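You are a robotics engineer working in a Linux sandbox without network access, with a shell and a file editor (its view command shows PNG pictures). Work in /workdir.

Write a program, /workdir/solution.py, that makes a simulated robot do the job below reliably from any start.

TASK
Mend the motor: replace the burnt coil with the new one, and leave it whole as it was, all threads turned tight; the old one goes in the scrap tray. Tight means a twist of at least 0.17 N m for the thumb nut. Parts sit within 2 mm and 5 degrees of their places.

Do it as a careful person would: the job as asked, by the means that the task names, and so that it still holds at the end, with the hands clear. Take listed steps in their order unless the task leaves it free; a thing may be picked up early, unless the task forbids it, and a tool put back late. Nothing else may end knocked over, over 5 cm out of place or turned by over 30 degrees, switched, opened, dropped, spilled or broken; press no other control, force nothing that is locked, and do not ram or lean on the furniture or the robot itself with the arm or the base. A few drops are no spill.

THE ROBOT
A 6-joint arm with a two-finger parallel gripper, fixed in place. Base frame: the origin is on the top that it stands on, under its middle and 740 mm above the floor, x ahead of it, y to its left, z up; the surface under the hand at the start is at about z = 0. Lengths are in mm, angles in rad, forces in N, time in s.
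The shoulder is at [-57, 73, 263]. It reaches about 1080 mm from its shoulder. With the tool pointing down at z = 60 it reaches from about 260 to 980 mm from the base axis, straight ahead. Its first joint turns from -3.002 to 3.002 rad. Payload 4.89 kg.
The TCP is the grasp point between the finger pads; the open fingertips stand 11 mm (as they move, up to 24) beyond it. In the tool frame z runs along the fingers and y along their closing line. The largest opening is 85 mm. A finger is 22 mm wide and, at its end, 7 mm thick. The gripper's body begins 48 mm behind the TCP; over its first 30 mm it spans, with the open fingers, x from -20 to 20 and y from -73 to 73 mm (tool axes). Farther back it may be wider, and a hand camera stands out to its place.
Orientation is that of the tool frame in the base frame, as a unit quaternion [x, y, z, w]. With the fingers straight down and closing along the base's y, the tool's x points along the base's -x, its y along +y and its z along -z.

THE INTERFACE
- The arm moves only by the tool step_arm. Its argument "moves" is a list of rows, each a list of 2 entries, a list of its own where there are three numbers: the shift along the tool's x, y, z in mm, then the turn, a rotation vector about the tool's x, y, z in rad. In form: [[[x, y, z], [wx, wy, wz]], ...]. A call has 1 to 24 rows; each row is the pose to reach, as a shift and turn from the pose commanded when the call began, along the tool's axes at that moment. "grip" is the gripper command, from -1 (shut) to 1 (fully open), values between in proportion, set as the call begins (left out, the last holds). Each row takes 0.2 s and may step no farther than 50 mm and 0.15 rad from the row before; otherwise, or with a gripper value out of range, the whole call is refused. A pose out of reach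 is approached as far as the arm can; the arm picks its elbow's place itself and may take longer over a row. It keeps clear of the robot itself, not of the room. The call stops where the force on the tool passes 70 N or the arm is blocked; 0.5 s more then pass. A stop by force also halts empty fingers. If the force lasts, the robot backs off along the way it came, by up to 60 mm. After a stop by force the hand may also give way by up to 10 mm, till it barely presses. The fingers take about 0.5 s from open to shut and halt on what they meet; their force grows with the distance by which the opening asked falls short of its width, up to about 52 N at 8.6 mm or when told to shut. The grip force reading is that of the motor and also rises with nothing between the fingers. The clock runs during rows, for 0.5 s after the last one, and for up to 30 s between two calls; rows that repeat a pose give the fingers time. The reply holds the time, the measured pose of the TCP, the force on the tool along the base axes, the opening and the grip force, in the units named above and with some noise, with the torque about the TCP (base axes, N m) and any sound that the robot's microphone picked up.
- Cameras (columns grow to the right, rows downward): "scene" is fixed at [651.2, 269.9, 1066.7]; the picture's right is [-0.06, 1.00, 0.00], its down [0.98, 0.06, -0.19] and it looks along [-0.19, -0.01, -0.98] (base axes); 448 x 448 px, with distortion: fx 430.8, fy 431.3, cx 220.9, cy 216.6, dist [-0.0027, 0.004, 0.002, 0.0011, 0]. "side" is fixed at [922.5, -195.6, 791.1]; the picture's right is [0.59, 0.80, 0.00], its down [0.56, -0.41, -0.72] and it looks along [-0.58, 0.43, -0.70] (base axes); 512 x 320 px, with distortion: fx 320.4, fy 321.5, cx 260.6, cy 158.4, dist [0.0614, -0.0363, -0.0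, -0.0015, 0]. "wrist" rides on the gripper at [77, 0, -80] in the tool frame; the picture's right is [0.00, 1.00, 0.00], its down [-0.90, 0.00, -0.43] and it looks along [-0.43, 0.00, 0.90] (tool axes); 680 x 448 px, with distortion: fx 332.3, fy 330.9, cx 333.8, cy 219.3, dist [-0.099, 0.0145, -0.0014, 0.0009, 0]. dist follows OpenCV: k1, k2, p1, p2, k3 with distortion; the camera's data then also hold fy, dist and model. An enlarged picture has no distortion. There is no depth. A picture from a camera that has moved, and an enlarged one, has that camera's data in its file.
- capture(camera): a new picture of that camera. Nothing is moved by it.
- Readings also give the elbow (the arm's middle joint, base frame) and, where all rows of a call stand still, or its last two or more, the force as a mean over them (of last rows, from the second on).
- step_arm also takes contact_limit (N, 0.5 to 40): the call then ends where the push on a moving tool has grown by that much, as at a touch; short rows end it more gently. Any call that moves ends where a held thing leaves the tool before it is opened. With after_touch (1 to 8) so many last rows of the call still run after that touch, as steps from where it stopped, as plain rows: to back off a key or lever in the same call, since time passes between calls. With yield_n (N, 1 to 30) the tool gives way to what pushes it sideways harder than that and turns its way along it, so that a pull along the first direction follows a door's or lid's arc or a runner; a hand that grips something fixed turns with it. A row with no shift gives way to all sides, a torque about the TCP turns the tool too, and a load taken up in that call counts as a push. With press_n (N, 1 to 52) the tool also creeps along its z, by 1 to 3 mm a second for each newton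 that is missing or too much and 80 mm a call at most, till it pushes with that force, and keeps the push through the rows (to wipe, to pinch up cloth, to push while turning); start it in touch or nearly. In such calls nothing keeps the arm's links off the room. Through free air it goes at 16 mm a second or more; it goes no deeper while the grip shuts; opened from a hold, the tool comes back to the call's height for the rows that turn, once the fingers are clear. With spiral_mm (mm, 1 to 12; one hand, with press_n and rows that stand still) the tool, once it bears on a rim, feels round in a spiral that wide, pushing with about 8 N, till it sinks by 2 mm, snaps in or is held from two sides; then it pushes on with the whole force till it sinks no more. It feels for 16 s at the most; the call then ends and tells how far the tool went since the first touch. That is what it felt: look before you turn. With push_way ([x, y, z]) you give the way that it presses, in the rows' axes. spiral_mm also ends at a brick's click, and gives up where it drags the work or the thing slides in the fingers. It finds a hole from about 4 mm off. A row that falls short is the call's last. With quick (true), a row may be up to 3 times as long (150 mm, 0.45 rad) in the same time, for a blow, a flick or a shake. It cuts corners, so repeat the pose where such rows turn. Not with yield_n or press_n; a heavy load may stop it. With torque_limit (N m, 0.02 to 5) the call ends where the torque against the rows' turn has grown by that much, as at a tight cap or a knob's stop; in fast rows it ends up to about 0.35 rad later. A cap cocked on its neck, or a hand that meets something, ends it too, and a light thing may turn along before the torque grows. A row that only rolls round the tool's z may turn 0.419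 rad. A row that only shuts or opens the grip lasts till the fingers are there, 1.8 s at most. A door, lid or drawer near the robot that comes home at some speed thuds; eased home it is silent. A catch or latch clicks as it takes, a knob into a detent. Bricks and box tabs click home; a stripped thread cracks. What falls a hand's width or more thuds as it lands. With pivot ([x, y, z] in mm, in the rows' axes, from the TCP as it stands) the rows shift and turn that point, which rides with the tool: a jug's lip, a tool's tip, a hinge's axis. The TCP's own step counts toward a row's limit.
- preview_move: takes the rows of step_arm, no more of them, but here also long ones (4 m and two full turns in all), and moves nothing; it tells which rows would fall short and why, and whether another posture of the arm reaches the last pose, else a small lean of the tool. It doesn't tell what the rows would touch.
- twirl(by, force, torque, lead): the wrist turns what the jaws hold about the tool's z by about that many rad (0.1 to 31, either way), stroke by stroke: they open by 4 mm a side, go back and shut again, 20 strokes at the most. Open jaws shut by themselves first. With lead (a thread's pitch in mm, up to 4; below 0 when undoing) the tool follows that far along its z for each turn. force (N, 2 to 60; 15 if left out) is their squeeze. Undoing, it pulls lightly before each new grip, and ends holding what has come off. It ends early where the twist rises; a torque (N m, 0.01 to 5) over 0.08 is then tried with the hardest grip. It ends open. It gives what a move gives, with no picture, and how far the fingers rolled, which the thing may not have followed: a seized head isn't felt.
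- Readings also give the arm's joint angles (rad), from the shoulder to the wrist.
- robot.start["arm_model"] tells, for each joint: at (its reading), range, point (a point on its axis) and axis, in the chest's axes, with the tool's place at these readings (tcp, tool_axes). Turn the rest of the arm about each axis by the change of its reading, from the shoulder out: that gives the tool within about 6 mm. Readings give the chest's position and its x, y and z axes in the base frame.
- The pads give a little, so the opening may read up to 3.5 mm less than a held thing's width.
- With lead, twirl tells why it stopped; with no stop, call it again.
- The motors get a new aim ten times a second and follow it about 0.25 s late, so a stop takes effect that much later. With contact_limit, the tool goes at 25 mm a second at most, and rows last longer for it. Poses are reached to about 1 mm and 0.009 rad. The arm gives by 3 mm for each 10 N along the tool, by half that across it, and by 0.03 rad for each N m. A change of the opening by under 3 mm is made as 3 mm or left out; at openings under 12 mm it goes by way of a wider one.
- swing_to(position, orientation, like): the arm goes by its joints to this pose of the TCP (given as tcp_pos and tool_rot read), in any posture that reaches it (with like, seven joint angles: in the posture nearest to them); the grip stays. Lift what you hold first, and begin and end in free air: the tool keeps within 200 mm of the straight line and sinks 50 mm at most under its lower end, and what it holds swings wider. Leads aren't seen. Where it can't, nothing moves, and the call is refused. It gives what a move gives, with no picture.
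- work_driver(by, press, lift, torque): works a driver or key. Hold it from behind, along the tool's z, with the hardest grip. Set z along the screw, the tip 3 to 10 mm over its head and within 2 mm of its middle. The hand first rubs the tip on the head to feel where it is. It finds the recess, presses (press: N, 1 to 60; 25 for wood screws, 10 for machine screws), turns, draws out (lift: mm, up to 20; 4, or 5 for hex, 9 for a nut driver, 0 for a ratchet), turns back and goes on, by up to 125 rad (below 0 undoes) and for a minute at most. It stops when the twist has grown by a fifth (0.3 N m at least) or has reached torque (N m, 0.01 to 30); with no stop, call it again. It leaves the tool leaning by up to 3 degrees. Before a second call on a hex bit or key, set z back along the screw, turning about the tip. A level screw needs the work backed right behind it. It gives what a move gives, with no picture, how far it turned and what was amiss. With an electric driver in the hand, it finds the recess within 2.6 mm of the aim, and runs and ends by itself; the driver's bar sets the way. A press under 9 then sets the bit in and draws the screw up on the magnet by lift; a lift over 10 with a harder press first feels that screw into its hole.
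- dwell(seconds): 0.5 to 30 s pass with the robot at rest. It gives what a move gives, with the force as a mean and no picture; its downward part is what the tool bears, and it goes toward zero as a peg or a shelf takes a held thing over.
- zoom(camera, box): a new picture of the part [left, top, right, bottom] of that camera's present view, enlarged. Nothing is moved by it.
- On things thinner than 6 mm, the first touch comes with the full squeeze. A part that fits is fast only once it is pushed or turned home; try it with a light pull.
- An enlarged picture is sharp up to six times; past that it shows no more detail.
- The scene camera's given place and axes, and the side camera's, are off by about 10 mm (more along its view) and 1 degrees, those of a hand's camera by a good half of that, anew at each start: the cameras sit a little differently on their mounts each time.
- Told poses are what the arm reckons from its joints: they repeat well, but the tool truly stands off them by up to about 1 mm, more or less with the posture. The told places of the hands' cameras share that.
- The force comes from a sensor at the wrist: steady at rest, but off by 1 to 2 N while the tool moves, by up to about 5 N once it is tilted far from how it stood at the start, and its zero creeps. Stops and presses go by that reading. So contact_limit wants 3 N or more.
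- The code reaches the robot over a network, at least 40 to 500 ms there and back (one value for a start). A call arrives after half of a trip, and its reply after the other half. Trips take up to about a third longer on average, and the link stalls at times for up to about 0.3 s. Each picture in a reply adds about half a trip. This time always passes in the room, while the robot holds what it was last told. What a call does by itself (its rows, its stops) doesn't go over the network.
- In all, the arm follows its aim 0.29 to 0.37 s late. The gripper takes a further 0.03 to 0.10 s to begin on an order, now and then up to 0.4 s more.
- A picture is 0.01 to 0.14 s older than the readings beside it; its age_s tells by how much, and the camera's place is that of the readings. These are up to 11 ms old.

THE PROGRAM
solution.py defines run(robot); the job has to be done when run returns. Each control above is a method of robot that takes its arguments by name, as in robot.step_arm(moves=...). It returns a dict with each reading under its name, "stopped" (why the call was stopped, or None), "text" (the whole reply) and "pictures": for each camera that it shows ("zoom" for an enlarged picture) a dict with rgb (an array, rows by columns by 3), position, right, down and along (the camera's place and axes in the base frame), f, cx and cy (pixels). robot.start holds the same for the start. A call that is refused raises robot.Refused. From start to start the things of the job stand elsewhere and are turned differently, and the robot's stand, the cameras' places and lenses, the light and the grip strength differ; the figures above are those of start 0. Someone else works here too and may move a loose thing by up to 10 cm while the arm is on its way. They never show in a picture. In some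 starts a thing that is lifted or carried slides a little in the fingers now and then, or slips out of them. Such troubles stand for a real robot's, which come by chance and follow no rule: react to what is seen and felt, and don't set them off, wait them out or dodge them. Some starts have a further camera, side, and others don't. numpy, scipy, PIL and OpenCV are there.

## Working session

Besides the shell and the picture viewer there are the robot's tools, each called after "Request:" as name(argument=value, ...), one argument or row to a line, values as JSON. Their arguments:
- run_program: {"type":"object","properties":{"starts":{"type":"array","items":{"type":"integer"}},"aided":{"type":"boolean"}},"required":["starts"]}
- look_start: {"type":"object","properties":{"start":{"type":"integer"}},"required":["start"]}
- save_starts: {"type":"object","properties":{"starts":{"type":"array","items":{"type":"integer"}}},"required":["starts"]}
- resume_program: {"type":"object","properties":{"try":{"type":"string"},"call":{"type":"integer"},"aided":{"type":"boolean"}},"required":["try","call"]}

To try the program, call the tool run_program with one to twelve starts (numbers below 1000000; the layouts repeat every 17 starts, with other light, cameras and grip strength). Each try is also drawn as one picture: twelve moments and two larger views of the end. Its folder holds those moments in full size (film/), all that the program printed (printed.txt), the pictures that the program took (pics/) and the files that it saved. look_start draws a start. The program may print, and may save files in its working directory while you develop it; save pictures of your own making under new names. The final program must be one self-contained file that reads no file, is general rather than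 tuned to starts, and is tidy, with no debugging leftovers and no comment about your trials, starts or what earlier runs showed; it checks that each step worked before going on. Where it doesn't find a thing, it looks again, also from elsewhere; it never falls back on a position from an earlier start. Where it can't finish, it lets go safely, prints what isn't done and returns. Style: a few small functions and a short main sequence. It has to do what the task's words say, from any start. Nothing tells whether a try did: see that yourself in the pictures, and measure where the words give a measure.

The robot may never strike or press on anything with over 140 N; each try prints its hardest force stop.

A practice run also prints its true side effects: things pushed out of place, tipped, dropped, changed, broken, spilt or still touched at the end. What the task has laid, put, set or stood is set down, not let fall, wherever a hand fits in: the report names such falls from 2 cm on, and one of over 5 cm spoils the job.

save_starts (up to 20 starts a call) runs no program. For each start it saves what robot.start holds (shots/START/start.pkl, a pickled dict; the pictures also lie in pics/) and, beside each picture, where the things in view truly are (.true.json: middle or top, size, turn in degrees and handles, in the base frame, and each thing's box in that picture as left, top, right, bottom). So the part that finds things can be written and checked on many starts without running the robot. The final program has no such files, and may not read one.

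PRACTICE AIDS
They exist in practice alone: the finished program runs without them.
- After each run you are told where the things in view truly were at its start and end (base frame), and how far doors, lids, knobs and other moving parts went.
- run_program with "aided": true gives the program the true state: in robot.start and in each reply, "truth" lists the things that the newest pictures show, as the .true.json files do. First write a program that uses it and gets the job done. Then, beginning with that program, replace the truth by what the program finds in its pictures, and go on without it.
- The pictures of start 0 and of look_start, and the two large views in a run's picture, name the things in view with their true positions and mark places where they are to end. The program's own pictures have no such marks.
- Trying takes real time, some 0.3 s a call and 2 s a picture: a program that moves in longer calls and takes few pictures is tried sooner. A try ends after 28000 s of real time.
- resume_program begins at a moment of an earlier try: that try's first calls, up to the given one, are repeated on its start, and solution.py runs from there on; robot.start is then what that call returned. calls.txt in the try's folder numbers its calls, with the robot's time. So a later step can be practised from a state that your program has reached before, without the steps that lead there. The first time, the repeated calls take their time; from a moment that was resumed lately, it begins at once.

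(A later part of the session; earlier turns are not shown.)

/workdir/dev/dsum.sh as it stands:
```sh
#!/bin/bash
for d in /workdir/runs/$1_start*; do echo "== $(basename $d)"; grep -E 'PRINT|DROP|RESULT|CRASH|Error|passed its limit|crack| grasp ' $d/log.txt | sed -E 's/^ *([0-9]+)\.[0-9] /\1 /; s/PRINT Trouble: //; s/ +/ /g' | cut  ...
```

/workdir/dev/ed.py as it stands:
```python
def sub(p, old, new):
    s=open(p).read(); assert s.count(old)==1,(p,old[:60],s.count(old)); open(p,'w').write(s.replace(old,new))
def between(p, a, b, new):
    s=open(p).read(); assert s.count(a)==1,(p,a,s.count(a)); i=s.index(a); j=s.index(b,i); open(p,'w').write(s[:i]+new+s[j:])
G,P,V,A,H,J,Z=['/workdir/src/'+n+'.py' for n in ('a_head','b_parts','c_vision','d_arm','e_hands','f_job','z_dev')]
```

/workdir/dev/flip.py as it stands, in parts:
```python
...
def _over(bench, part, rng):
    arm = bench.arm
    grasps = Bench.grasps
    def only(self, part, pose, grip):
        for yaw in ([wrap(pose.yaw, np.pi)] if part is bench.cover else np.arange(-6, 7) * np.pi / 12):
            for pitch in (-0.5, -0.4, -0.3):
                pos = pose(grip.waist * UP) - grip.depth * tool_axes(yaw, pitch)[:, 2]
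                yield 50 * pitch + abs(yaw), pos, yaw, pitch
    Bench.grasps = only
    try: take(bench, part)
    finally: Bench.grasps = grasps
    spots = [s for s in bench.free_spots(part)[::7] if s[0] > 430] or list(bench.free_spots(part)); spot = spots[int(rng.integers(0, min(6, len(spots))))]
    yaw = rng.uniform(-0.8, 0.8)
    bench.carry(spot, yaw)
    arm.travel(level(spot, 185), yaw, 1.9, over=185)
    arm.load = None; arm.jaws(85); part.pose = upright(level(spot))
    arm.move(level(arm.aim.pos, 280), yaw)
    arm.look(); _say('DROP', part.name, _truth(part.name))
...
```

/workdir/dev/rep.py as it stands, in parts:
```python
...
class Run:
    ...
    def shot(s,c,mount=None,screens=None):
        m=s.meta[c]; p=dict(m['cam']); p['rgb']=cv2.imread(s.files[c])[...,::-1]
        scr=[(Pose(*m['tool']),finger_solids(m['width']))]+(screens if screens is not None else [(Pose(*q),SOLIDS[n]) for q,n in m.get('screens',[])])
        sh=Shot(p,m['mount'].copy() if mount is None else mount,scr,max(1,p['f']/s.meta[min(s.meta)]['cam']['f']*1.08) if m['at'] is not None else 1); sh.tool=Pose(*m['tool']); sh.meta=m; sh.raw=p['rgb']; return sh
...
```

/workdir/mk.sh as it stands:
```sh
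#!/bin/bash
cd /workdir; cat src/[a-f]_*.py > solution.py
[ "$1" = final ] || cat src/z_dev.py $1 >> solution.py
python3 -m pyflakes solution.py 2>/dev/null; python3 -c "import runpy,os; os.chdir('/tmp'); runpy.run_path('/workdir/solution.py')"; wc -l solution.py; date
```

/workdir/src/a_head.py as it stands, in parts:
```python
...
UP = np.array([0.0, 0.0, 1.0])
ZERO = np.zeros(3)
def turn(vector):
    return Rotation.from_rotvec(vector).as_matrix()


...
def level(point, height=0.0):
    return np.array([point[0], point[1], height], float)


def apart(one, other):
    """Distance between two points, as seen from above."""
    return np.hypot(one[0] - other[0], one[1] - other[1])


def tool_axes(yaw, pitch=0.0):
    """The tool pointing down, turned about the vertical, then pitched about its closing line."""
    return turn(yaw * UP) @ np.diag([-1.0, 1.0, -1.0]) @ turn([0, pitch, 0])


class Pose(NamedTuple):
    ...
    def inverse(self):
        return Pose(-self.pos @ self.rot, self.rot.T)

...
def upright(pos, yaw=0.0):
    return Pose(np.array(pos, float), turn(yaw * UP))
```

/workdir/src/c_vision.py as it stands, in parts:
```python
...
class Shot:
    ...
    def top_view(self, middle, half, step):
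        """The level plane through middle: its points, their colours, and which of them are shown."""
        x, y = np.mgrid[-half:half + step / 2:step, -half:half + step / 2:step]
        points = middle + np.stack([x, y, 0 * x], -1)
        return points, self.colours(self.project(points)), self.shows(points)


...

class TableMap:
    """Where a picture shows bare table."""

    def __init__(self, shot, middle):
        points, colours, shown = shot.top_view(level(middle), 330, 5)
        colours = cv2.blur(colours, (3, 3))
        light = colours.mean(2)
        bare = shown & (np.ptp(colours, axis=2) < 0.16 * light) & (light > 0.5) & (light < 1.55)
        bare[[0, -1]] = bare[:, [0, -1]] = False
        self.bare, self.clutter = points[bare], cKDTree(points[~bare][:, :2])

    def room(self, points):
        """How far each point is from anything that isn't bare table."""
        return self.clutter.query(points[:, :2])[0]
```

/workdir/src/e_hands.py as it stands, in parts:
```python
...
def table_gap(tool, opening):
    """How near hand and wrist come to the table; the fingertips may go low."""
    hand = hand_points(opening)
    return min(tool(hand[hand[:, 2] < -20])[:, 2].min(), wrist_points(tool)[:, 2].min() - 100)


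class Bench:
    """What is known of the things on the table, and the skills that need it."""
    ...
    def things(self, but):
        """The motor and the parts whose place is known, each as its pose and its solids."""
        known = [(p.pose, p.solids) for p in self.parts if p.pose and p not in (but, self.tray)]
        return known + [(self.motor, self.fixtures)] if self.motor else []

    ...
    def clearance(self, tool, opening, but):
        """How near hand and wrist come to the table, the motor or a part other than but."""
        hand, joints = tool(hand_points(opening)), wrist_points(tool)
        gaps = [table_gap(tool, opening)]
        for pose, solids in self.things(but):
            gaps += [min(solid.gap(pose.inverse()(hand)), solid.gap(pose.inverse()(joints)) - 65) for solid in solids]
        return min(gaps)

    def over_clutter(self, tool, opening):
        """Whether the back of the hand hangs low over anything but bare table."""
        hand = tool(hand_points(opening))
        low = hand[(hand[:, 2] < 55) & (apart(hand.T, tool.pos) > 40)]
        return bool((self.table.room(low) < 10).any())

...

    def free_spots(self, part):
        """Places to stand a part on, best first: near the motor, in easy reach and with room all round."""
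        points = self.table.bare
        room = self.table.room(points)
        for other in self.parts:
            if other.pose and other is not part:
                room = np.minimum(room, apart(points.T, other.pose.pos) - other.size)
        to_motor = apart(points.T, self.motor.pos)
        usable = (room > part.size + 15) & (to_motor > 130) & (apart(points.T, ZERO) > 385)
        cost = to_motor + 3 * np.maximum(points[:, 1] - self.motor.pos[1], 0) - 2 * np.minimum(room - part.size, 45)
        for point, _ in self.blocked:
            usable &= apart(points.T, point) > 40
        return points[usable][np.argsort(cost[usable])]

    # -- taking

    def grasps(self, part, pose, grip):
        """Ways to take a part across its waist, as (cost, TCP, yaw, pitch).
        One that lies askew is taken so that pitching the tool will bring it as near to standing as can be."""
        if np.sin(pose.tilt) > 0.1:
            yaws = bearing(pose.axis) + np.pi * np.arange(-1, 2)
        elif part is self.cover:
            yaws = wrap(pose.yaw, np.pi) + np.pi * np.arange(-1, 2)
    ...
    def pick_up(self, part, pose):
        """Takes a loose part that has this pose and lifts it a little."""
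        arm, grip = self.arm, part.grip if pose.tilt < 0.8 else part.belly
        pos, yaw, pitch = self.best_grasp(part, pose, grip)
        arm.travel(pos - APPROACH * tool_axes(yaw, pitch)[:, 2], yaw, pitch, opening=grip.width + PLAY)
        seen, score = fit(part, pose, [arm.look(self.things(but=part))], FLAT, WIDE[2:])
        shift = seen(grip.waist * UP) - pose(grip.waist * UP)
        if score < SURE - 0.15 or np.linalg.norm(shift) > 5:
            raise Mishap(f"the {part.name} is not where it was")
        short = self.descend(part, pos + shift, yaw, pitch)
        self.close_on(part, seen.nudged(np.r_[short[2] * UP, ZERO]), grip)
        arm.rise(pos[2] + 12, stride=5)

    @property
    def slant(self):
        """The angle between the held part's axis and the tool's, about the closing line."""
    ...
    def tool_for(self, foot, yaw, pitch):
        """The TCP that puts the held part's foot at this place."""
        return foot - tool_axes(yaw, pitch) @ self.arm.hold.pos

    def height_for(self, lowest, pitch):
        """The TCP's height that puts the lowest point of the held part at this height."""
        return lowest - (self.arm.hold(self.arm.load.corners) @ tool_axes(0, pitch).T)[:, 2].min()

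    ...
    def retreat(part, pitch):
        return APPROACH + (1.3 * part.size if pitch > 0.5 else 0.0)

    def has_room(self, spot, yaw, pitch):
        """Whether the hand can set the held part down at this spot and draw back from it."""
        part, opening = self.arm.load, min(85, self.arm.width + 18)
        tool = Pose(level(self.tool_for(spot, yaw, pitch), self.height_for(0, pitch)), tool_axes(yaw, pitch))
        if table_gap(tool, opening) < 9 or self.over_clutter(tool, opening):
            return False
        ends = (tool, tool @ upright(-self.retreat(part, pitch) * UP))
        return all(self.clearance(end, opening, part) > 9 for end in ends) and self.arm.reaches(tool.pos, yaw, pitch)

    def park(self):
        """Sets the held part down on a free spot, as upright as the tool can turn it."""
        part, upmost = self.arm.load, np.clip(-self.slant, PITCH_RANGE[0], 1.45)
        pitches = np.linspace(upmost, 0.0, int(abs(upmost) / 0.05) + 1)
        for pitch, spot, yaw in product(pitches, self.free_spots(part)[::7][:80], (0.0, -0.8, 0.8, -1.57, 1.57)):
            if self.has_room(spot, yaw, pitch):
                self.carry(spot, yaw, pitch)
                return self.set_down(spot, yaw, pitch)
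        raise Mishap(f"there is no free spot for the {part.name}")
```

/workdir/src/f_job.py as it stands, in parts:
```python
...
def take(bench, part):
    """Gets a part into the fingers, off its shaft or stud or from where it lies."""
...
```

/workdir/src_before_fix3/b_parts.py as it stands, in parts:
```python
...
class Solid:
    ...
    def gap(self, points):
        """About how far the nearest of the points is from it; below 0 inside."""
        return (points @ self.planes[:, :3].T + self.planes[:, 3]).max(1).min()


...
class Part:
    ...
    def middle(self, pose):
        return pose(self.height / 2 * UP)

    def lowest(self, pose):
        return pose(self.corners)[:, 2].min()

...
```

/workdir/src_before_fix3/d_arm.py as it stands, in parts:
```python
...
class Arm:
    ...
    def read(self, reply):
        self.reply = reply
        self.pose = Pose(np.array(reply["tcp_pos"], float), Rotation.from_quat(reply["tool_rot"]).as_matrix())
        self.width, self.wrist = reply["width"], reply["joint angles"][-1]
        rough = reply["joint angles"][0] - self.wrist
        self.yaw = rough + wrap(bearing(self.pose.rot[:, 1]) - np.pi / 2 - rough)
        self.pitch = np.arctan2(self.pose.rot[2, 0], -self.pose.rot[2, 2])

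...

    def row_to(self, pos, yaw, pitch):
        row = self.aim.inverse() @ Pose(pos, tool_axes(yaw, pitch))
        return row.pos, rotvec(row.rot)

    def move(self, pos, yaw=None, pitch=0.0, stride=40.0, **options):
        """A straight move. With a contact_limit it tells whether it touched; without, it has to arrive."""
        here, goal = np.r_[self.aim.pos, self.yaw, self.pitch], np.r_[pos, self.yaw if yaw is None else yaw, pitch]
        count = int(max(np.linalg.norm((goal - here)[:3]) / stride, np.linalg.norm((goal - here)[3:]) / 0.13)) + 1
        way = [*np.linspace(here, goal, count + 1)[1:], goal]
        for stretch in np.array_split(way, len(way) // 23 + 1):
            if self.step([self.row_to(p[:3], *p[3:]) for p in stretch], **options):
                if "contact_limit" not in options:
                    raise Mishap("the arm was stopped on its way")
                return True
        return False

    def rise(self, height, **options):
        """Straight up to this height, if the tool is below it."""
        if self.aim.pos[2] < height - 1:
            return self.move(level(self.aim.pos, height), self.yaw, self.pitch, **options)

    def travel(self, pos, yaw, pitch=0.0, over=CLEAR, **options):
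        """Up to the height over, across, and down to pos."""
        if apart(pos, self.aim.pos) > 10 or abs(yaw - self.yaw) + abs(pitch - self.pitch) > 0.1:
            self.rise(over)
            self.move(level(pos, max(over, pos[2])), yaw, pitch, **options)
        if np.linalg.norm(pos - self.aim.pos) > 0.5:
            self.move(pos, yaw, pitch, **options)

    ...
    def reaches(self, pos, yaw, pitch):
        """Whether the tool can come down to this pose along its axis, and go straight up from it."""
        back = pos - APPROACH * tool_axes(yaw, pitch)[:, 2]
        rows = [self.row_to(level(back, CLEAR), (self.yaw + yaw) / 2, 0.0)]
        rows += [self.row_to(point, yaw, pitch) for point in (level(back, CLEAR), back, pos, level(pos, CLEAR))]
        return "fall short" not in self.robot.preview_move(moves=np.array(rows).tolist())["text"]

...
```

```bash
cd /workdir && python3 - <<'E'
exec(open('dev/ed.py').read())
sub(G,'''def tool_axes(yaw, pitch=0.0):
    """The tool pointing down, turned about the vertical, then pitched about its closing line."""
    return turn(yaw * UP) @ np.diag([-1.0, 1.0, -1.0]) @ turn([0, pitch, 0])''','''def tool_axes(yaw, pitch=0.0, lean=0.0):
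    """The tool pointing down, turned about the vertical, leant sideways and pitched about its closing line."""
    return turn(yaw * UP) @ turn([lean, 0, 0]) @ np.diag([-1.0, 1.0, -1.0]) @ turn([0, pitch, 0])''')
sub(A,'''    def row_to(self, pos, yaw, pitch):
        row = self.aim.inverse() @ Pose(pos, tool_axes(yaw, pitch))''','''    def row_to(self, pos, *angles):
        row = self.aim.inverse() @ Pose(pos, tool_axes(*angles))''')
sub(A,'''        here, goal = np.r_[self.aim.pos, self.yaw, self.pitch], np.r_[pos, self.yaw if yaw is None else yaw, pitch]
''','''        here = np.r_[self.aim.pos, self.yaw, self.pitch, np.arcsin(self.aim.rot[2, 1])]
        goal = np.r_[pos, self.yaw if yaw is None else yaw, pitch, 0.0]
''')
between(V,'class TableMap:','    def room(self','''class TableMap:
    """Where a picture shows bare table."""

    def __init__(self, shot, middle):
        points, colours, shown = shot.top_view(level(middle), 330, 5)
        colours = cv2.blur(colours, (3, 3))
        light = colours.mean(2)
        bare = shown & (np.ptp(colours, axis=2) < 0.16 * light) & (light > 0.5) & (light < 1.55)
        bare[[0, -1]] = bare[:, [0, -1]] = False
        self.points, self.bare = points.reshape(-1, 3), bare.ravel()
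        self.clear(middle, 0)

    def clear(self, place, radius):
        """Notes that the table is now bare around this place."""
        self.bare |= apart(self.points.T, place) < radius
        self.clutter = cKDTree(self.points[~self.bare, :2])

''')
between(H,'    def free_spots(self','    # -- taking','''    def free_spots(self, part):
        """Places to stand a part on, best first: near the motor, in easy reach and with room all round."""
        points = self.table.points
        room, to_motor, to_base = self.table.room(points), apart(points.T, self.motor.pos), apart(points.T, ZERO)
        for other in self.parts:
            if other.pose and other is not part:
                room = np.minimum(room, apart(points.T, other.pose.pos) - other.size)
        usable = (room > min(part.size, 35) + 15) & (to_motor > 130) & (to_base > 330)
        for point, _ in self.blocked:
            usable &= apart(points.T, point) > 40
        cost = to_motor - 2 * np.minimum(room - part.size, 45) + 20 * np.maximum(part.size + 15 - room, 0)
        cost += 3 * np.maximum(points[:, 1] - self.motor.pos[1], 0) + 20 * np.maximum(385 - to_base, 0)
        return points[usable][np.argsort(cost[usable])][::7][:150]

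''')
sub(H,'''        arm.rise(pos[2] + 12, stride=5)
''','''        arm.rise(pos[2] + 12, stride=5)
        if part.lowest(pose) < 2:
            self.table.clear(part.middle(pose), part.size + 15)
''')
between(H,'    def has_room(self','    def park(self','''    def has_room(self, spot, yaw, pitch):
        """Whether the held part fits on this spot, and the hand can set it down there and draw back."""
        arm, part, opening = self.arm, self.arm.load, min(85, self.arm.width + 18)
        tool = Pose(level(self.tool_for(spot, yaw, pitch), self.height_for(0, pitch)), tool_axes(yaw, pitch))
        corners, ends = (tool @ arm.hold)(part.corners), (tool, tool @ upright(-self.retreat(part, pitch) * UP))
        return (table_gap(tool, opening) > 9 and self.table.room(corners).min() > 10
                and not self.over_clutter(tool, opening)
                and all(solid.gap(pose.inverse()(corners)) > 10 for pose, solids in self.things(part) for solid in solids)
                and all(self.clearance(end, opening, part) > 9 for end in ends) and arm.reaches(tool.pos, yaw, pitch))

''')
sub(H,"self.free_spots(part)[::7][:80]","self.free_spots(part)")
for f in ('drill','flip'):
    p='/workdir/dev/%s.py'%f; s=open(p).read().replace("bench.free_spots(part)[::7]","bench.free_spots(part)"); open(p,'w').write(s)
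p='/workdir/dev/flip.py'
sub(p,"arm.travel(level(spot, 185), yaw, 1.9, over=185)","arm.travel(level(spot, 170), yaw, 1.45, over=170)")
sub(p,"    try: take(bench, part)\n    finally: Bench.grasps = grasps","    grip = part.grip\n    if part is bench.cover: part.grip = part.belly\n    try: take(bench, part)\n    finally: Bench.grasps = grasps; part.grip = grip")
E
grep -n "free_spots" dev/*.py src/*.py; ./mk.sh dev/flip.py
```

```text
dev/drill.py:7:    spots = [s for s in bench.free_spots(part) if s[0] > 430] or list(bench.free_spots(part)); spot = spots[int(rng.integers(0, min(6, len(spots))))]
dev/flip.py:18:    spots = [s for s in bench.free_spots(part) if s[0] > 430] or list(bench.free_spots(part)); spot = spots[int(rng.integers(0, min(6, len(spots))))]
src/e_hands.py:149:    def free_spots(self, part):
src/e_hands.py:298:        for pitch, spot, yaw in product(pitches, self.free_spots(part), (0.0, -0.8, 0.8, -1.57, 1.57)):
1333 solution.py
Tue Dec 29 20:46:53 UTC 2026
```

Request:
run_program(
  starts=[56,57,58,60,62,63],
  aided=true,
)

```text
start 56: the program ran to its end; ended at 402 s after 269 calls; force stops 0; side effects: none; picture: runs/041_start56/film.png
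truly, at the start (base frame, mm): new coil middle [599.0, 79.0, 20.0], turned -1.0 degrees; motor cover middle [400.0, 250.0, 81.0], turned 0.0 degrees; thumb nut middle [354.0, 250.0, 93.0], turned 0.0 degrees; thumb nut middle [446.0, 250.0, 93.0], turned 0.0 degrees; fan propeller middle [399.0, 264.0, 134.0], turned 0.0 degrees; burnt coil middle [400.0, 250.0, 58.0], turned 0.0 degrees; motor scrap top [595.0, 202.0, 4.0], turned 0.0 degrees; fan motor leaflet middle [282.0, 503.0, 133.0], turned 12.0 degrees
truly, at the end (base frame, mm): motor rotor middle [400.0, 250.0, 86.0], turned 0.0 degrees; new coil middle [599.0, 79.0, 20.0], turned -1.0 degrees; motor cover middle [400.0, 250.0, 81.0], turned 0.0 degrees; thumb nut middle [354.0, 250.0, 93.0], turned 0.0 degrees; thumb nut middle [446.0, 250.0, 93.0], turned 0.0 degrees; fan propeller middle [410.0, 50.0, 18.0], turned 130.0 degrees; burnt coil middle [400.0, 250.0, 58.0], turned 0.0 degrees; motor scrap top [595.0, 202.0, 4.0], turned 0.0 degrees; pivot block middle [260.0, -70.0, 15.0], turned -14.0 degrees; scrap tray middle [595.0, 202.0, 13.0], turned 0.0 degrees; washer rest middle [760.0, 10.0, 7.0], turned -9.0 degrees; rotor stand middle [590.0, 360.0, 8.0], turned 0.0 degrees
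The motor is mended.

start 57: the program ran to its end; ended at 459 s after 278 calls; force stops 0; side effects: motor fan on the floor; picture: runs/041_start57/film.png
truly, at the start (base frame, mm): new coil middle [615.0, 134.0, 20.0], turned 125.0 degrees; motor cover middle [449.0, 150.0, 81.0], turned 0.0 degrees; thumb nut middle [403.0, 150.0, 93.0], turned 0.0 degrees; thumb nut middle [495.0, 150.0, 93.0], turned 0.0 degrees; fan propeller middle [447.0, 164.0, 134.0], turned 0.0 degrees; burnt coil middle [449.0, 150.0, 58.0], turned 0.0 degrees; motor scrap top [798.0, 277.0, 4.0], turned -11.0 degrees; fan motor leaflet middle [363.0, 459.0, 133.0], turned -13.0 degrees; rotor stand middle [639.0, 260.0, 8.0], turned 0.0 degrees
truly, at the end (base frame, mm): motor rotor middle [449.0, 150.0, 86.0], turned 0.0 degrees; new coil middle [615.0, 134.0, 20.0], turned 125.0 degrees; motor cover middle [449.0, 150.0, 81.0], turned 0.0 degrees; thumb nut middle [403.0, 150.0, 93.0], turned 0.0 degrees; thumb nut middle [495.0, 150.0, 93.0], turned 0.0 degrees; fan propeller middle [260.0, -343.0, -722.0], turned 141.0 degrees; burnt coil middle [449.0, 150.0, 58.0], turned 0.0 degrees; motor scrap top [798.0, 277.0, 4.0], turned -11.0 degrees; fan motor leaflet middle [363.0, 459.0, 133.0], turned -13.0 degrees; rotor stand middle [639.0, 260.0, 8.0], turned 0.0 degrees
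Trouble: the propeller is not where it was.
Trouble: the hand met something on its way to the propeller.
Trouble: the propeller was not found.
Trouble: the propeller was not found.
Trouble: the propeller was not found.
The motor is mended.

start 58: the program ran to its end; ended at 416 s after 248 calls; force stops 0; side effects: none; picture: runs/041_start58/film.png
truly, at the start (base frame, mm): new coil middle [531.0, 238.0, 20.0], turned 112.0 degrees; motor cover middle [449.0, 100.0, 81.0], turned 0.0 degrees; thumb nut middle [403.0, 100.0, 93.0], turned 0.0 degrees; thumb nut middle [495.0, 100.0, 93.0], turned 0.0 degrees; fan propeller middle [448.0, 114.0, 134.0], turned 0.0 degrees; motor scrap top [751.0, 58.0, 4.0], turned -7.0 degrees; scrap tray middle [751.0, 58.0, 13.0], turned -7.0 degrees
truly, at the end (base frame, mm): motor rotor middle [449.0, 101.0, 86.0], turned 0.0 degrees; new coil middle [531.0, 238.0, 20.0], turned 112.0 degrees; motor cover middle [449.0, 100.0, 81.0], turned 0.0 degrees; thumb nut middle [403.0, 100.0, 93.0], turned 0.0 degrees; thumb nut middle [495.0, 100.0, 93.0], turned 0.0 degrees; fan propeller middle [501.0, -71.0, 18.0], turned -14.0 degrees; burnt coil middle [449.0, 100.0, 58.0], turned 0.0 degrees; motor scrap top [751.0, 58.0, 4.0], turned -7.0 degrees; pivot block middle [309.0, -220.0, 15.0], turned -14.0 degrees; scrap tray middle [751.0, 58.0, 13.0], turned -7.0 degrees; washer rest middle [809.0, -140.0, 7.0], turned -9.0 degrees; rotor stand middle [639.0, 210.0, 8.0], turned 0.0 degrees
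Trouble: the arm was stopped on its way.
The motor is mended.

start 60: the program ran to its end; ended at 1194 s after 510 calls; force stops 0; side effects: motor cover was dropped, not set down; picture: runs/041_start60/film.png
truly, at the start (base frame, mm): new coil middle [610.0, 62.0, 20.0], turned 176.0 degrees; motor cover middle [400.0, 200.0, 81.0], turned 0.0 degrees; thumb nut middle [354.0, 200.0, 93.0], turned 0.0 degrees; thumb nut middle [446.0, 200.0, 93.0], turned 0.0 degrees; fan propeller middle [399.0, 214.0, 134.0], turned 0.0 degrees; motor scrap top [784.0, 310.0, 4.0], turned 18.0 degrees; rotor stand middle [590.0, 310.0, 8.0], turned 0.0 degrees
truly, at the end (base frame, mm): motor rotor middle [400.0, 200.0, 86.0], turned 0.0 degrees; new coil middle [610.0, 62.0, 20.0], turned 176.0 degrees; motor cover middle [640.0, 175.0, 18.0], turned 180.0 degrees; thumb nut middle [541.0, 201.0, 8.0], turned -67.0 degrees; thumb nut middle [526.0, 121.0, 8.0], turned -113.0 degrees; fan propeller middle [424.0, 29.0, 18.0], turned 0.0 degrees; burnt coil middle [400.0, 200.0, 58.0], turned 0.0 degrees; motor scrap top [785.0, 311.0, 4.0], turned 19.0 degrees; rotor stand middle [590.0, 310.0, 8.0], turned 0.0 degrees; scrap tray middle [785.0, 311.0, 13.0], turned 19.0 degrees; washer rest middle [760.0, -40.0, 7.0], turned -9.0 degrees; fan motor leaflet middle [396.0, 551.0, 133.0], turned 1.0 degrees
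Trouble: the cover slipped out of the fingers.
Trouble: the cover slipped out of the fingers.
Trouble: the cover slipped out of the fingers.
The motor is mended.

start 62: the program ran to its end; ended at 1033 s after 439 calls; force stops 0; side effects: none; picture: runs/041_start62/film.png
truly, at the start (base frame, mm): new coil middle [504.0, 97.0, 20.0], turned -36.0 degrees; motor cover middle [498.0, 250.0, 81.0], turned 0.0 degrees; thumb nut middle [452.0, 250.0, 93.0], turned 0.0 degrees; thumb nut middle [544.0, 250.0, 93.0], turned 0.0 degrees; fan propeller middle [497.0, 264.0, 134.0], turned 0.0 degrees; burnt coil middle [498.0, 250.0, 58.0], turned 0.0 degrees; motor scrap top [794.0, 198.0, 4.0], turned 8.0 degrees; fan motor leaflet middle [403.0, 522.0, 133.0], turned 10.0 degrees
truly, at the end (base frame, mm): motor rotor middle [498.0, 250.0, 86.0], turned 0.0 degrees; new coil middle [504.0, 97.0, 20.0], turned -36.0 degrees; motor cover middle [473.0, -14.0, 18.0], turned 0.0 degrees; thumb nut middle [577.0, 145.0, 8.0], turned -113.0 degrees; thumb nut middle [639.0, 250.0, 8.0], turned -67.0 degrees; fan propeller middle [682.0, 44.0, 18.0], turned 8.0 degrees; burnt coil middle [498.0, 250.0, 58.0], turned 0.0 degrees; motor scrap top [794.0, 198.0, 4.0], turned 8.0 degrees; pivot block middle [358.0, -70.0, 15.0], turned -14.0 degrees; scrap tray middle [794.0, 198.0, 13.0], turned 8.0 degrees; washer rest middle [858.0, 10.0, 7.0], turned -9.0 degrees; rotor stand middle [688.0, 360.0, 8.0], turned 0.0 degrees
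Trouble: the cover slipped out of the fingers.
The motor is mended.

start 63: the program ran to its end; ended at 699 s after 377 calls; force stops 0; side effects: cart rest was pushed out of place; motor cover was dropped, not set down; picture: runs/041_start63/film.png
truly, at the start (base frame, mm): new coil middle [625.0, 271.0, 20.0], turned 59.0 degrees; motor cover middle [450.0, 250.0, 81.0], turned 0.0 degrees; thumb nut middle [404.0, 250.0, 93.0], turned 0.0 degrees; thumb nut middle [496.0, 250.0, 93.0], turned 0.0 degrees; fan propeller middle [449.0, 264.0, 134.0], turned 0.0 degrees; motor scrap top [833.0, 241.0, 4.0], turned 37.0 degrees
truly, at the end (base frame, mm): motor rotor middle [450.0, 250.0, 86.0], turned 0.0 degrees; new coil middle [625.0, 272.0, 20.0], turned 61.0 degrees; motor cover middle [730.0, 193.0, 20.0], turned 50.0 degrees; thumb nut middle [576.0, 171.0, 8.0], turned -112.0 degrees; thumb nut middle [585.0, 231.0, 8.0], turned -65.0 degrees; fan propeller middle [474.0, 79.0, 18.0], turned 0.0 degrees; burnt coil middle [450.0, 250.0, 58.0], turned 0.0 degrees; motor scrap top [833.0, 242.0, 4.0], turned 37.0 degrees; scrap tray middle [833.0, 242.0, 13.0], turned 37.0 degrees; washer rest middle [838.0, -4.0, 7.0], turned -44.0 degrees; rotor stand middle [640.0, 360.0, 8.0], turned 0.0 degrees; fan motor leaflet middle [564.0, 566.0, 133.0], turned 6.0 degrees
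Trouble: the arm was stopped on its way.
Trouble: the cover slipped out of the fingers.
Trouble: the cover slipped out of the fingers.
Trouble: the arm was stopped on its way.
Trouble: row 1 steps farther than a row can; nothing moved.
Trouble: row 1 steps farther than a row can; nothing moved.
Trouble: row 1 steps farther than a row can; nothing moved.
The motor is mended.
```

```bash
cd /workdir && for d in runs/041_start*; do echo "== $d"; awk '/STEP _drill/{f=1} f' $d/log.txt | grep -E 'PRINT|DROP|RESULT|CRASH| grasp | set |STEP' | sed -E 's/^ *([0-9]+)\.[0-9] /\1 /; s/PRINT Trouble: //; s/ +/ /g' | cut -c1-120; done
```

```text
== runs/041_start56
53 #30 STEP _drill propeller
59 #33 STEP _over propeller 
62 #40 grasp propeller [419.98 74.99 41.34] [-90. -22.92]
89 #53 DROP propeller [464.0, -26.0, 18.0] tilt 180 yaw 27.0 z [0.0, 36.0]
89 #53 STEP fetch propeller
95 #63 grasp propeller [450.99 -21.33 52.05] [ 45. -31.51]
128 #79 set [420. 59.76 0. ] [ 0. 80.11]
136 #85 grasp propeller [439.37 29.9 42.5 ] [ 0. -0.]
148 #91 RESULT ok propeller 59
159 #98 set [420. 59.76 0. ] [0. 0.]
159 #98 STEP _over propeller 
164 #107 grasp propeller [414.22 64.26 40.6 ] [-45. -28.65]
191 #121 DROP propeller [467.0, -82.0, 18.0] tilt 180 yaw -68.0 z [0.0, 36.0]
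191 #121 STEP fetch propeller
203 #135 grasp propeller [470.65 -80.92 52.05] [ 15. -31.51]
235 #151 set [420. 59.76 0. ] [ 0. 77.14]
249 #163 grasp propeller [597.68 78.59 76.55] [ 0. -0.]
260 #169 RESULT ok propeller 69
272 #176 set [420. 59.76 0. ] [ 0. -0.11]
272 #176 STEP _over propeller 
277 #186 grasp propeller [415.28 64.86 40.65] [-45. -28.65]
305 #200 DROP propeller [407.0, -112.0, 18.0] tilt 0 yaw 84.0 z [0.0, 36.0]
305 #200 STEP fetch propeller
317 #212 grasp propeller [ 421.08 -112.42 42.5 ] [0. 0.]
329 #218 RESULT ok propeller 23
340 #225 set [420. 59.76 0. ] [0. 0.11]
340 #225 STEP _over propeller 
346 #235 grasp propeller [414.83 63.7 40.64] [-45. -28.65]
373 #249 DROP propeller [335.0, -4.0, 18.0] tilt 0 yaw 130.0 z [0.0, 36.0]
373 #249 STEP fetch propeller
378 #255 grasp propeller [345.02 5.55 42.5 ] [ 0. -0.]
391 #261 RESULT ok propeller 17
402 #268 set [420. 59.76 0. ] [ 0. -0.11]
402 #268 PRINT The motor is mended.
== runs/041_start57
56 #30 STEP _drill propeller
62 #33 STEP _over propeller 
66 #38 grasp propeller [458.19 -38.71 40.64] [ 30. -28.65]
70 #41 the propeller is not where it was.
81 #56 grasp propeller [412.24 -13.9 40.64] [ 45. -28.65]
90 #60 the hand met something on its way to the propeller.
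101 #74 grasp propeller [413.72 -2.37 40.64] [-60. -28.65]
131 #89 DROP propeller [437.0, -70.0, 18.0] tilt 0 yaw 143.0 z [0.0, 36.0]
131 #89 STEP fetch propeller
150 #103 grasp propeller [444.21 -58.07 42.5 ] [ 0. -0.]
163 #109 RESULT ok propeller 32
179 #119 set [454.03 -15.12 0. ] [0. 0.]
179 #119 STEP _over propeller 
184 #128 grasp propeller [448.9 -11.35 40.6 ] [-30. -28.65]
214 #143 DROP propeller [362.0, -131.0, 18.0] tilt 0 yaw -150.0 z [0.0, 36.0]
214 #143 STEP fetch propeller
227 #155 grasp propeller [ 354.16 -119.98 42.5 ] [ 0. -0.]
239 #161 RESULT ok propeller 25
255 #171 set [454.03 -15.12 0. ] [0. 0.11]
255 #171 STEP _over propeller 
261 #180 grasp propeller [448.72 -11.89 40.6 ] [-30. -28.65]
291 #195 DROP propeller [260.0, -343.0, -722.0] tilt 0 yaw 141.0 z [-740.0, -704.0]
291 #195 STEP fetch propeller
343 #221 the propeller was not found.
400 #249 the propeller was not found.
457 #277 the propeller was not found.
457 #277 RESULT FAILED propeller
457 #277 PRINT The motor is mended.
== runs/041_start58
57 #30 STEP _drill propeller
63 #33 STEP _over propeller 
67 #38 grasp propeller [468.77 -89.11 40.64] [ 30. -28.65]
94 #52 DROP propeller [520.0, -107.0, 18.0] tilt 180 yaw -115.0 z [0.0, 36.0]
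94 #52 STEP fetch propeller
100 #58 grasp propeller [ 521.8 -114. 52.05] [ 0. -31.51]
134 #74 the arm was stopped on its way.
154 #89 grasp propeller [ 663.46 -106.17 42.5 ] [ 0. -0.]
167 #95 RESULT ok propeller 73
179 #102 set [499.11 -84.74 0. ] [ 0. -0.23]
179 #102 STEP _over propeller 
185 #108 grasp propeller [492.94 -85.34 40.6 ] [ 0. -28.65]
212 #122 DROP propeller [410.0, -99.0, 18.0] tilt 0 yaw -45.0 z [0.0, 36.0]
212 #122 STEP fetch propeller
219 #128 grasp propeller [ 402.13 -109.77 42.5 ] [ 0. -0.]
231 #134 RESULT ok propeller 18
243 #141 set [474.11 -89.74 0. ] [0. 0.11]
243 #141 STEP _over propeller 
249 #147 grasp propeller [467.21 -89.53 40.67] [ 0. -28.65]
275 #161 DROP propeller [510.0, -101.0, 18.0] tilt 180 yaw -112.0 z [0.0, 36.0]
275 #161 STEP fetch propeller
281 #167 grasp propeller [ 512.15 -107.02 52.05] [ 0. -31.51]
314 #183 set [474.11 -89.74 0. ] [ 0. 77.14]
329 #195 grasp propeller [ 643.51 -120.07 42.5 ] [ 0. -0.]
341 #201 RESULT ok propeller 66
354 #208 set [474.11 -89.74 0. ] [ 0. -0.11]
354 #208 STEP _over propeller 
359 #214 grasp propeller [467.64 -89.56 40.6 ] [ 0. -28.65]
386 #228 DROP propeller [419.0, -152.0, 18.0] tilt 0 yaw -14.0 z [0.0, 36.0]
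386 #228 STEP fetch propeller
392 #234 grasp propeller [ 417.95 -166.03 42.5 ] [ 0. -0.]
404 #240 RESULT ok propeller 18
416 #247 set [499.11 -84.74 0. ] [ 0. -0.23]
416 #247 PRINT The motor is mended.
== runs/041_start60
325 #137 STEP _drill cover
330 #140 STEP _over cover 
336 #145 grasp cover [632.83 170.33 16.8 ] [ 0.47 -17.19]
369 #160 DROP cover [731.0, 126.0, 18.0] tilt 180 yaw 155.0 z [0.0, 35.0]
369 #160 STEP fetch cover
401 #172 grasp cover [727.25 128.29 36.63] [-25.45 -31.51]
428 #184 the cover slipped out of the fingers.
470 #199 grasp cover [ 572.73 -126.41 33.5 ] [41.5 57.3]
506 #214 set [630.55 165.29 0. ] [ 0. -31.51]
514 #220 grasp cover [588.73 164.14 48.1 ] [ 0.87 -0. ]
536 #226 RESULT ok cover 167
549 #233 set [625.55 170.29 0. ] [0. 0.23]
549 #233 STEP _over cover 
556 #239 grasp cover [622.65 170.99 16.72] [ -0.15 -17.19]
576 #249 the cover slipped out of the fingers.
588 #258 grasp cover [617.14 164.25 15.88] [ 23.99 -28.65]
626 #273 DROP cover 
626 #273 STEP fetch cover
659 #287 grasp cover [726.14 118.64 34.63] [-25.17 49.22]
695 #302 set [625.55 170.29 0. ] [ 0. -31.51]
732 #314 grasp cover [754.08 171.41 36.63] [ 2.61 -31.51]
754 #324 the cover slipped out of the fingers.
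791 #339 grasp cover [668.55 144.81 37.27] [ 57.41 -23.44]
833 #355 set [625.55 170.29 0. ] [-45.84 77.14]
842 #361 grasp cover [639.01 158.64 48.1 ] [-48.73 0. ]
864 #367 RESULT ok cover 238
878 #374 set [625.55 170.29 0. ] [ 0. -0.21]
878 #374 STEP _over cover 
885 #380 grasp cover [622.19 170.76 16.79] [ -0.25 -17.19]
916 #394 DROP cover 
916 #394 STEP fetch cover
949 #406 grasp cover [766.66 133.19 36.63] [-12.91 -31.51]
988 #422 set [625.55 170.29 0. ] [-45.84 74.18]
996 #428 grasp cover [641.66 161.76 48.1 ] [-35.82 0. ]
1017 #434 RESULT ok cover 102
1031 #441 set [625.55 170.29 0. ] [0. 0.07]
1031 #441 STEP _over cover 
1038 #447 grasp cover [622.85 170.51 16.74] [ 0.01 -17.19]
1070 #461 DROP cover [634.0, 224.0, 18.0] tilt 180 yaw 42.0 z [0.0, 35.0]
1070 #461 STEP fetch cover
1107 #473 grasp cover [631.01 221.31 36.63] [ 41.67 -31.51]
1148 #490 set [640.55 175.29 0. ] [-45.84 74.18]
1157 #496 grasp cover [659.67 165.1 48.1 ] [-43.31 0. ]
1178 #502 RESULT ok cover 108
1192 #509 set [640.55 175.29 0. ] [ 0. -0.26]
1192 #509 PRINT The motor is mended.
== runs/041_start62
323 #137 STEP _drill cover
328 #140 STEP _over cover 
332 #145 grasp cover [478.04 -24.07 16.07] [ 0.25 -28.65]
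364 #160 DROP cover [593.0, -15.0, 18.0] tilt 180 yaw -146.0 z [0.0, 35.0]
364 #160 STEP fetch cover
405 #172 grasp cover [589.13 -17.64 36.63] [ 34.24 -31.51]
450 #188 set [482.79 -24.36 0. ] [ 0. 74.18]
458 #194 grasp cover [502.74 -37.76 48.1 ] [-23.82 -0. ]
478 #200 RESULT ok cover 114
492 #207 set [482.79 -24.36 0. ] [0. 0.05]
492 #207 STEP _over cover 
499 #213 grasp cover [479.08 -23.29 15.99] [ -5.68 -28.65]
531 #228 DROP cover [543.0, -55.0, 18.0] tilt 180 yaw 161.0 z [0.0, 35.0]
531 #228 STEP fetch cover
573 #240 grasp cover [538.9 -52.97 36.63] [-18.74 -31.51]
597 #251 the cover slipped out of the fingers.
645 #266 grasp cover [432.54 -3.79 33.5 ] [-3.3 57.3]
680 #282 set [472.79 -24.36 0. ] [-45.84 -31.51]
723 #294 grasp cover [432.74 19.68 48.1 ] [-48.13 0. ]
737 #300 RESULT ok cover 206
751 #307 set [472.79 -24.36 0. ] [0. 0.1]
751 #307 STEP _over cover 
758 #314 grasp cover [469.53 -24.36 16.41] [ -0.2 -22.92]
790 #329 DROP cover [540.0, -3.0, 18.0] tilt 180 yaw -172.0 z [0.0, 35.0]
790 #329 STEP fetch cover
831 #341 grasp cover [535.54 -2.8 36.63] [ 7.86 -31.51]
868 #357 set [472.79 -24.36 0. ] [ 0. 74.18]
876 #363 grasp cover [461.36 -24.3 48.1 ] [ 2.11 -0. ]
893 #369 RESULT ok cover 103
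906 #376 set [472.79 -24.36 0. ] [0. 0.]
906 #376 STEP _over cover 
913 #383 grasp cover [468.85 -23.84 16.52] [ 0.09 -22.92]
945 #398 DROP cover [511.0, 14.0, 18.0] tilt 180 yaw 176.0 z [0.0, 35.0]
945 #398 STEP fetch cover
952 #404 grasp cover [506.54 15.19 36.63] [ -3.99 -31.51]
995 #420 set [472.79 -14.36 0. ] [ 0. 74.18]
1004 #426 grasp cover [467.93 -13.97 48.1 ] [ 0.27 -0. ]
1020 #432 RESULT ok cover 76
1032 #438 set [472.79 -14.36 0. ] [ 0. -0.11]
1032 #438 PRINT The motor is mended.
== runs/041_start63
264 #136 STEP _drill cover
268 #139 STEP _over cover 
272 #144 grasp cover [661.06 89.93 15.94] [ 5.71 -28.65]
297 #159 DROP cover [790.0, 16.0, 23.0] tilt 180 yaw 146.0 z [5.0, 40.0]
297 #159 STEP fetch cover
329 #171 grasp cover [788.13 17.42 43.45] [-34. -15.37]
364 #187 the arm was stopped on its way.
375 #196 grasp cover [679.44 72.86 48.1 ] [-45.29 -0. ]
389 #202 RESULT ok cover 91
391 #205 the cover slipped out of the fingers.
399 #211 STEP _over cover 
403 #216 grasp cover [671.04 67.2 16.31] [-43.08 -22.92]
420 #224 the cover slipped out of the fingers.
430 #233 grasp cover [689.81 70.86 15.88] [-68.16 -28.65]
463 #248 DROP cover [782.0, 49.0, 18.0] tilt 180 yaw -173.0 z [0.0, 35.0]
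463 #248 STEP fetch cover
495 #260 grasp cover [777.15 48.18 36.63] [ 7.02 -31.51]
526 #277 the arm was stopped on its way.
536 #286 grasp cover [663.86 96.98 48.1 ] [-44.88 -0. ]
550 #292 RESULT ok cover 87
562 #299 set [665.09 90.01 0. ] [ 0. -0.11]
562 #299 STEP _over cover 
567 #305 grasp cover [661.06 90.14 15.88] [ -0.08 -28.65]
589 #319 row 1 steps farther than a row can; nothing moved.
621 #334 grasp cover [762.61 103.36 36.88] [-22.24 -28.65]
641 #347 row 1 steps farther than a row can; nothing moved.
674 #362 grasp cover [718.11 316. 15.88] [-43.14 -28.65]
698 #376 row 1 steps farther than a row can; nothing moved.
698 #376 PRINT The motor is mended.
```

```bash
cd /workdir && show(){ awk -v a=$2 -v b=$3 '{c=substr($2,2)+0; if(c>=a&&c<=b)print}' runs/041_start$1/log.txt | sed -E 's/ +/ /g' | cut -c1-190; echo; }; show 60 483 509; show 63 180 188; show 63 200 206; show 63 310 320; show 58 66 75; show 62 243 251; cat runs/041_start60/printed.txt | tail -3
```

```text
1128.9 #483 step 6 {} [630.5, 221.0, 117.2] j6 -0.578 F [-1.4, 0.2, -0.4] Tz 0.0 w 66.0 
1132.6 #484 step 13 {} [643.2, 172.8, 116.9] j6 0.864 F [-1.6, 0.7, -0.7] Tz 0.0 w 66.0 
1136.0 #485 step 11 {} [642.9, 172.9, 117.2] j6 0.199 F [-0.1, 3.3, 3.1] Tz 0.21 w 66.0 
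1137.5 #486 step 2 {} [643.0, 172.9, 109.8] j6 0.192 F [0.2, 3.1, 3.2] Tz 0.24 w 66.0 
1140.7 #487 step 11 {'contact_limit': 6} [642.9, 173.0, 65.0] j6 0.192 F [0.3, 3.3, 3.1] Tz 0.27 w 66.0 
1143.4 #488 step 16 {'contact_limit': 4} [643.4, 172.8, 55.1] j6 0.19 F [0.0, 3.3, 4.5] Tz 0.23 w 66.0 stopped in row 9: the force on the tool changed by as much as was aske 
1144.9 #489 step 1 {'grip': 0.98} [643.4, 172.8, 54.9] j6 0.19 F [0.4, 3.2, 3.3] Tz 0.26 w 84.0 
1148.7 #490 step 14 {} [723.9, 89.2, 88.2] j6 0.169 F [-0.1, 3.9, 3.5] Tz 0.28 w 84.0 
1148.7 #490 set [640.55 175.29 0. ] [-45.84 74.18]
1150.9 #491 step 6 {} [723.5, 90.2, 285.6] j6 0.169 F [0.3, 3.6, 3.9] Tz 0.28 w 84.0 
1154.7 #492 step 13 {'grip': 1.0} [627.7, 278.2, 302.2] j6 0.241 F [-0.6, -0.4, -0.1] Tz -0.02 w 84.0 
1157.6 #494 step 6 {'grip': 1.0} [628.6, 117.4, 302.9] j6 -0.031 F [-1.2, 0.7, 0.1] Tz -0.02 w 84.0 
1157.6 #495 sight cover [493, 495] [659.65 165.11 0.2 ] tilt 0.0 yaw 136.7 0.93; [591.66 163.43 36.6 ] tilt 180.0 yaw 61.2 0.14
1157.6 #495 examine cover [659.67 165.1 0.1 ] tilt 0.0 yaw 136.7 mid [659.67 165.1 17.65] TRUE [659.0, 165.0, 18.0] tilt 0 yaw 137.0 z [0.0, 35.0]
1157.6 #496 grasp cover [659.67 165.1 48.1 ] [-43.31 0. ]
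1168.3 #497 step 7 {'grip': -0.29} [659.2, 165.1, 184.7] j6 0.806 F [-1.6, 0.0, 0.4] Tz 0.0 w 30.4 
1170.2 #498 step 4 {'grip': -0.29} [659.1, 165.0, 93.0] j6 0.805 F [-1.3, 0.2, 0.3] Tz 0.01 w 30.4 
1175.3 #500 step 16 {'contact_limit': 5} [659.1, 165.0, 47.7] j6 0.805 F [-1.1, 0.3, 0.8] Tz 0.0 w 30.4 
1176.7 #501 step 1 {'grip': -1.0} [659.2, 165.0, 47.8] j6 0.813 F [-1.4, 0.6, 0.9] Tz -0.02 w 22.0 
1178.6 #502 step 4 {} [659.1, 164.8, 60.4] j6 0.813 F [-0.9, 0.2, -1.1] Tz 0.01 w 22.0 
1178.6 #502 RESULT ok cover 108
1180.5 #504 step 2 {} [659.2, 164.8, 98.2] j6 0.813 F [-0.7, 0.0, -1.1] Tz -0.03 w 22.0 
1183.0 #505 step 7 {} [639.9, 175.2, 98.3] j6 0.075 F [-0.5, 0.2, -0.4] Tz -0.02 w 22.0 
1186.0 #506 step 10 {'contact_limit': 6} [639.8, 175.3, 58.0] j6 0.075 F [-1.1, 0.7, 0.4] Tz -0.01 w 22.0 
1188.8 #507 step 16 {'contact_limit': 4} [640.5, 175.6, 48.0] j6 0.075 F [-1.5, 0.5, 0.8] Tz 0.0 w 22.0 stopped in row 10: the force on the tool changed by as much as was ask 
1190.4 #508 step 1 {'grip': -0.06} [640.5, 175.6, 48.0] j6 0.075 F [-1.4, 0.0, 0.9] Tz 0.0 w 40.0 
1192.6 #509 step 6 {} [639.7, 175.6, 93.0] j6 0.066 F [-1.3, 0.3, 0.1] Tz -0.01 w 40.0 
1192.6 #509 set [640.55 175.29 0. ] [ 0. -0.26]
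1192.6 #509 PRINT The motor is mended.

 349.6 #180 step 3 {} [786.7, 18.4, 115.0] j6 0.461 F [-0.5, 0.5, -0.8] Tz 0.01 w 66.0 
 351.0 #181 step 4 {} [786.9, 18.5, 114.4] j6 0.435 F [0.2, 1.1, -0.5] Tz 0.01 w 66.0 
 352.6 #182 step 5 {} [666.9, 87.3, 114.5] j6 0.719 F [-0.6, 0.2, -0.5] Tz 0.01 w 66.0 
 355.7 #183 step 12 {} [667.3, 87.4, 114.6] j6 0.127 F [0.8, -1.0, -0.3] Tz -0.13 w 66.0 
 358.5 #184 step 11 {'contact_limit': 6} [667.1, 87.5, 69.0] j6 0.127 F [0.8, 0.3, -0.1] Tz 0.0 w 66.0 
 360.8 #185 step 16 {'contact_limit': 4} [667.1, 87.8, 60.8] j6 0.127 F [0.6, 0.2, 0.7] Tz -0.02 w 66.0 stopped in row 8: the force on the tool changed by as much as was aske 
 361.8 #186 step 1 {'grip': 0.98} [667.1, 87.8, 60.7] j6 0.127 F [0.6, 0.5, 0.1] Tz 0.01 w 84.0 
 364.8 #187 step 14 {} [734.7, 16.6, 83.4] j6 0.106 F [0.2, 0.1, 0.1] Tz -0.08 w 84.0 
 364.8 #187 PRINT Trouble: the arm was stopped on its way.
 365.7 #188 step 1 {'grip': 1.0} [734.6, 16.7, 83.3] j6 0.106 F [0.4, 0.3, -0.2] Tz -0.04 w 84.0 

 386.8 #200 step 16 {'contact_limit': 5} [678.4, 73.1, 47.8] j6 0.693 F [-1.0, 0.8, 0.4] Tz 0.01 w 30.0 
 387.8 #201 step 1 {'grip': -1.0} [678.4, 73.1, 47.8] j6 0.693 F [-0.8, 1.0, 0.2] Tz 0.01 w 22.0 
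 389.2 #202 step 4 {} [678.3, 73.1, 59.9] j6 0.693 F [-0.7, 0.7, -0.7] Tz -0.01 w 22.0 
 389.2 #202 RESULT ok cover 91
 390.4 #204 step 2 {} [678.3, 72.8, 98.1] j6 0.691 F [-0.1, 0.5, -1.2] Tz 0.0 w 22.0 
 391.6 #205 step 8 {} [672.3, 81.0, 98.1] j6 0.339 F [-0.3, 0.8, -0.4] Tz -0.01 w 0.0 stopped in row 4: the held thing left the tool; the commanded pose is 
 391.6 #205 PRINT Trouble: the cover slipped out of the fingers.
 392.8 #206 step 1 {'grip': -0.2} [672.1, 80.9, 97.9] j6 0.339 F [-0.1, 0.8, -0.1] Tz 0.0 w 34.0 

 576.2 #310 step 2 {} [658.5, 89.9, 20.1] j6 -0.084 F [0.2, 0.5, 0.1] Tz -0.01 w 74.8 
 576.2 #310 descend short [-1.13 -0.21 4.13]
 577.8 #311 step 1 {'grip': -1.0} [658.6, 89.8, 20.5] j6 -0.08 F [0.5, -0.3, 3.0] Tz -0.01 w 66.0 
 579.1 #312 step 3 {} [658.1, 89.5, 27.0] j6 -0.082 F [-0.5, 1.0, -0.2] Tz -0.05 w 66.0 
 580.3 #313 step 3 {} [658.0, 90.1, 83.2] j6 -0.08 F [-0.8, 0.7, -0.5] Tz -0.02 w 66.0 
 582.0 #314 step 5 {} [658.3, 90.3, 83.0] j6 -0.073 F [-0.2, 0.7, -0.4] Tz 0.0 w 66.0 
 583.6 #315 step 5 {} [692.8, 139.1, 82.6] j6 0.428 F [-0.1, 1.1, -0.4] Tz 0.0 w 66.0 
 585.1 #316 step 4 {} [692.3, 138.9, 170.0] j6 0.428 F [-0.1, 0.7, -0.7] Tz -0.01 w 66.0 
 588.1 #317 step 13 {} [688.8, 139.5, 170.3] j6 0.059 F [1.0, 0.0, -1.3] Tz -0.05 w 66.0 
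 589.1 #318 step 1 {'grip': 1.0} [688.8, 139.5, 170.1] j6 0.059 F [0.9, -0.1, -0.6] Tz -0.08 w 85.2 ['heard: thud']
 589.1 #319 PRINT Trouble: row 1 steps farther than a row can; nothing moved.
 590.0 #320 step 1 {'grip': 1.0} [688.8, 139.5, 170.1] j6 0.059 F [1.0, -0.2, -0.7] Tz -0.07 w 85.2 

 114.5 #66 step 3 {} [520.0, -114.4, 143.7] j6 -0.642 F [0.5, -1.3, -1.6] Tz 0.07 w 31.7 
 116.8 #67 step 6 {} [520.2, -114.5, 143.9] j6 -0.529 F [-0.3, 0.6, -1.7] Tz -0.02 w 31.7 
 118.0 #68 step 2 {} [518.5, -85.0, 143.4] j6 -0.473 F [0.5, -0.5, -1.0] Tz 0.01 w 31.7 
 121.3 #69 step 12 {} [519.2, -84.6, 143.8] j6 -0.061 F [4.0, -0.4, -1.0] Tz 0.11 w 31.7 
 122.6 #70 step 2 {} [518.7, -84.6, 124.5] j6 -0.054 F [2.4, 0.7, 0.0] Tz 0.27 w 31.7 
 125.5 #71 step 10 {'contact_limit': 6} [518.7, -84.6, 79.7] j6 -0.054 F [2.5, -0.6, -0.1] Tz 0.09 w 31.7 
 128.2 #72 step 16 {'contact_limit': 4} [518.8, -84.6, 68.6] j6 -0.056 F [2.7, 0.7, 0.5] Tz 0.28 w 31.7 stopped in row 10: the force on the tool changed by as much as was ask 
 129.4 #73 step 1 {'grip': 0.17} [517.9, -84.2, 68.6] j6 -0.056 F [2.9, 0.8, 0.1] Tz 0.28 w 50.5 
 134.4 #74 step 17 {} [662.8, -85.0, 94.2] j6 -0.047 F [2.5, 0.2, -1.4] Tz 0.16 w 50.5 
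 134.4 #74 PRINT Trouble: the arm was stopped on its way.
 135.7 #75 step 1 {'grip': 0.42} [662.8, -85.0, 94.2] j6 -0.047 F [2.5, 0.2, -0.9] Tz 0.18 w 60.4 

 583.8 #244 step 16 {'contact_limit': 5} [538.8, -52.7, 36.8] j6 -0.079 F [1.3, -0.6, -0.4] Tz -0.04 w 74.0 
 586.3 #245 step 1 {'grip': -1.0} [538.7, -52.6, 37.0] j6 -0.079 F [1.8, -0.7, -0.3] Tz -0.03 w 65.9 
 588.2 #246 step 4 {} [538.9, -52.5, 48.9] j6 -0.079 F [1.7, -1.2, -1.8] Tz -0.05 w 65.9 
 590.6 #248 step 3 {} [538.0, -53.0, 117.2] j6 -0.08 F [1.8, -0.5, -1.8] Tz -0.09 w 65.9 
 593.0 #249 step 6 {} [538.9, -52.4, 116.8] j6 -0.068 F [-0.8, -0.7, -1.0] Tz -0.02 w 65.9 
 594.8 #250 step 4 {} [486.5, -24.8, 116.8] j6 -0.375 F [0.0, -1.0, -0.8] Tz -0.01 w 65.9 
 597.5 #251 step 11 {} [486.4, -24.3, 116.8] j6 -0.098 F [-3.1, -0.1, 0.1] Tz 0.02 w 0.0 stopped in row 10: the held thing left the tool; the commanded pose is 
 597.5 #251 PRINT Trouble: the cover slipped out of the fingers.

Trouble: the cover slipped out of the fingers.
Trouble: the cover slipped out of the fingers.
The motor is mended.
```

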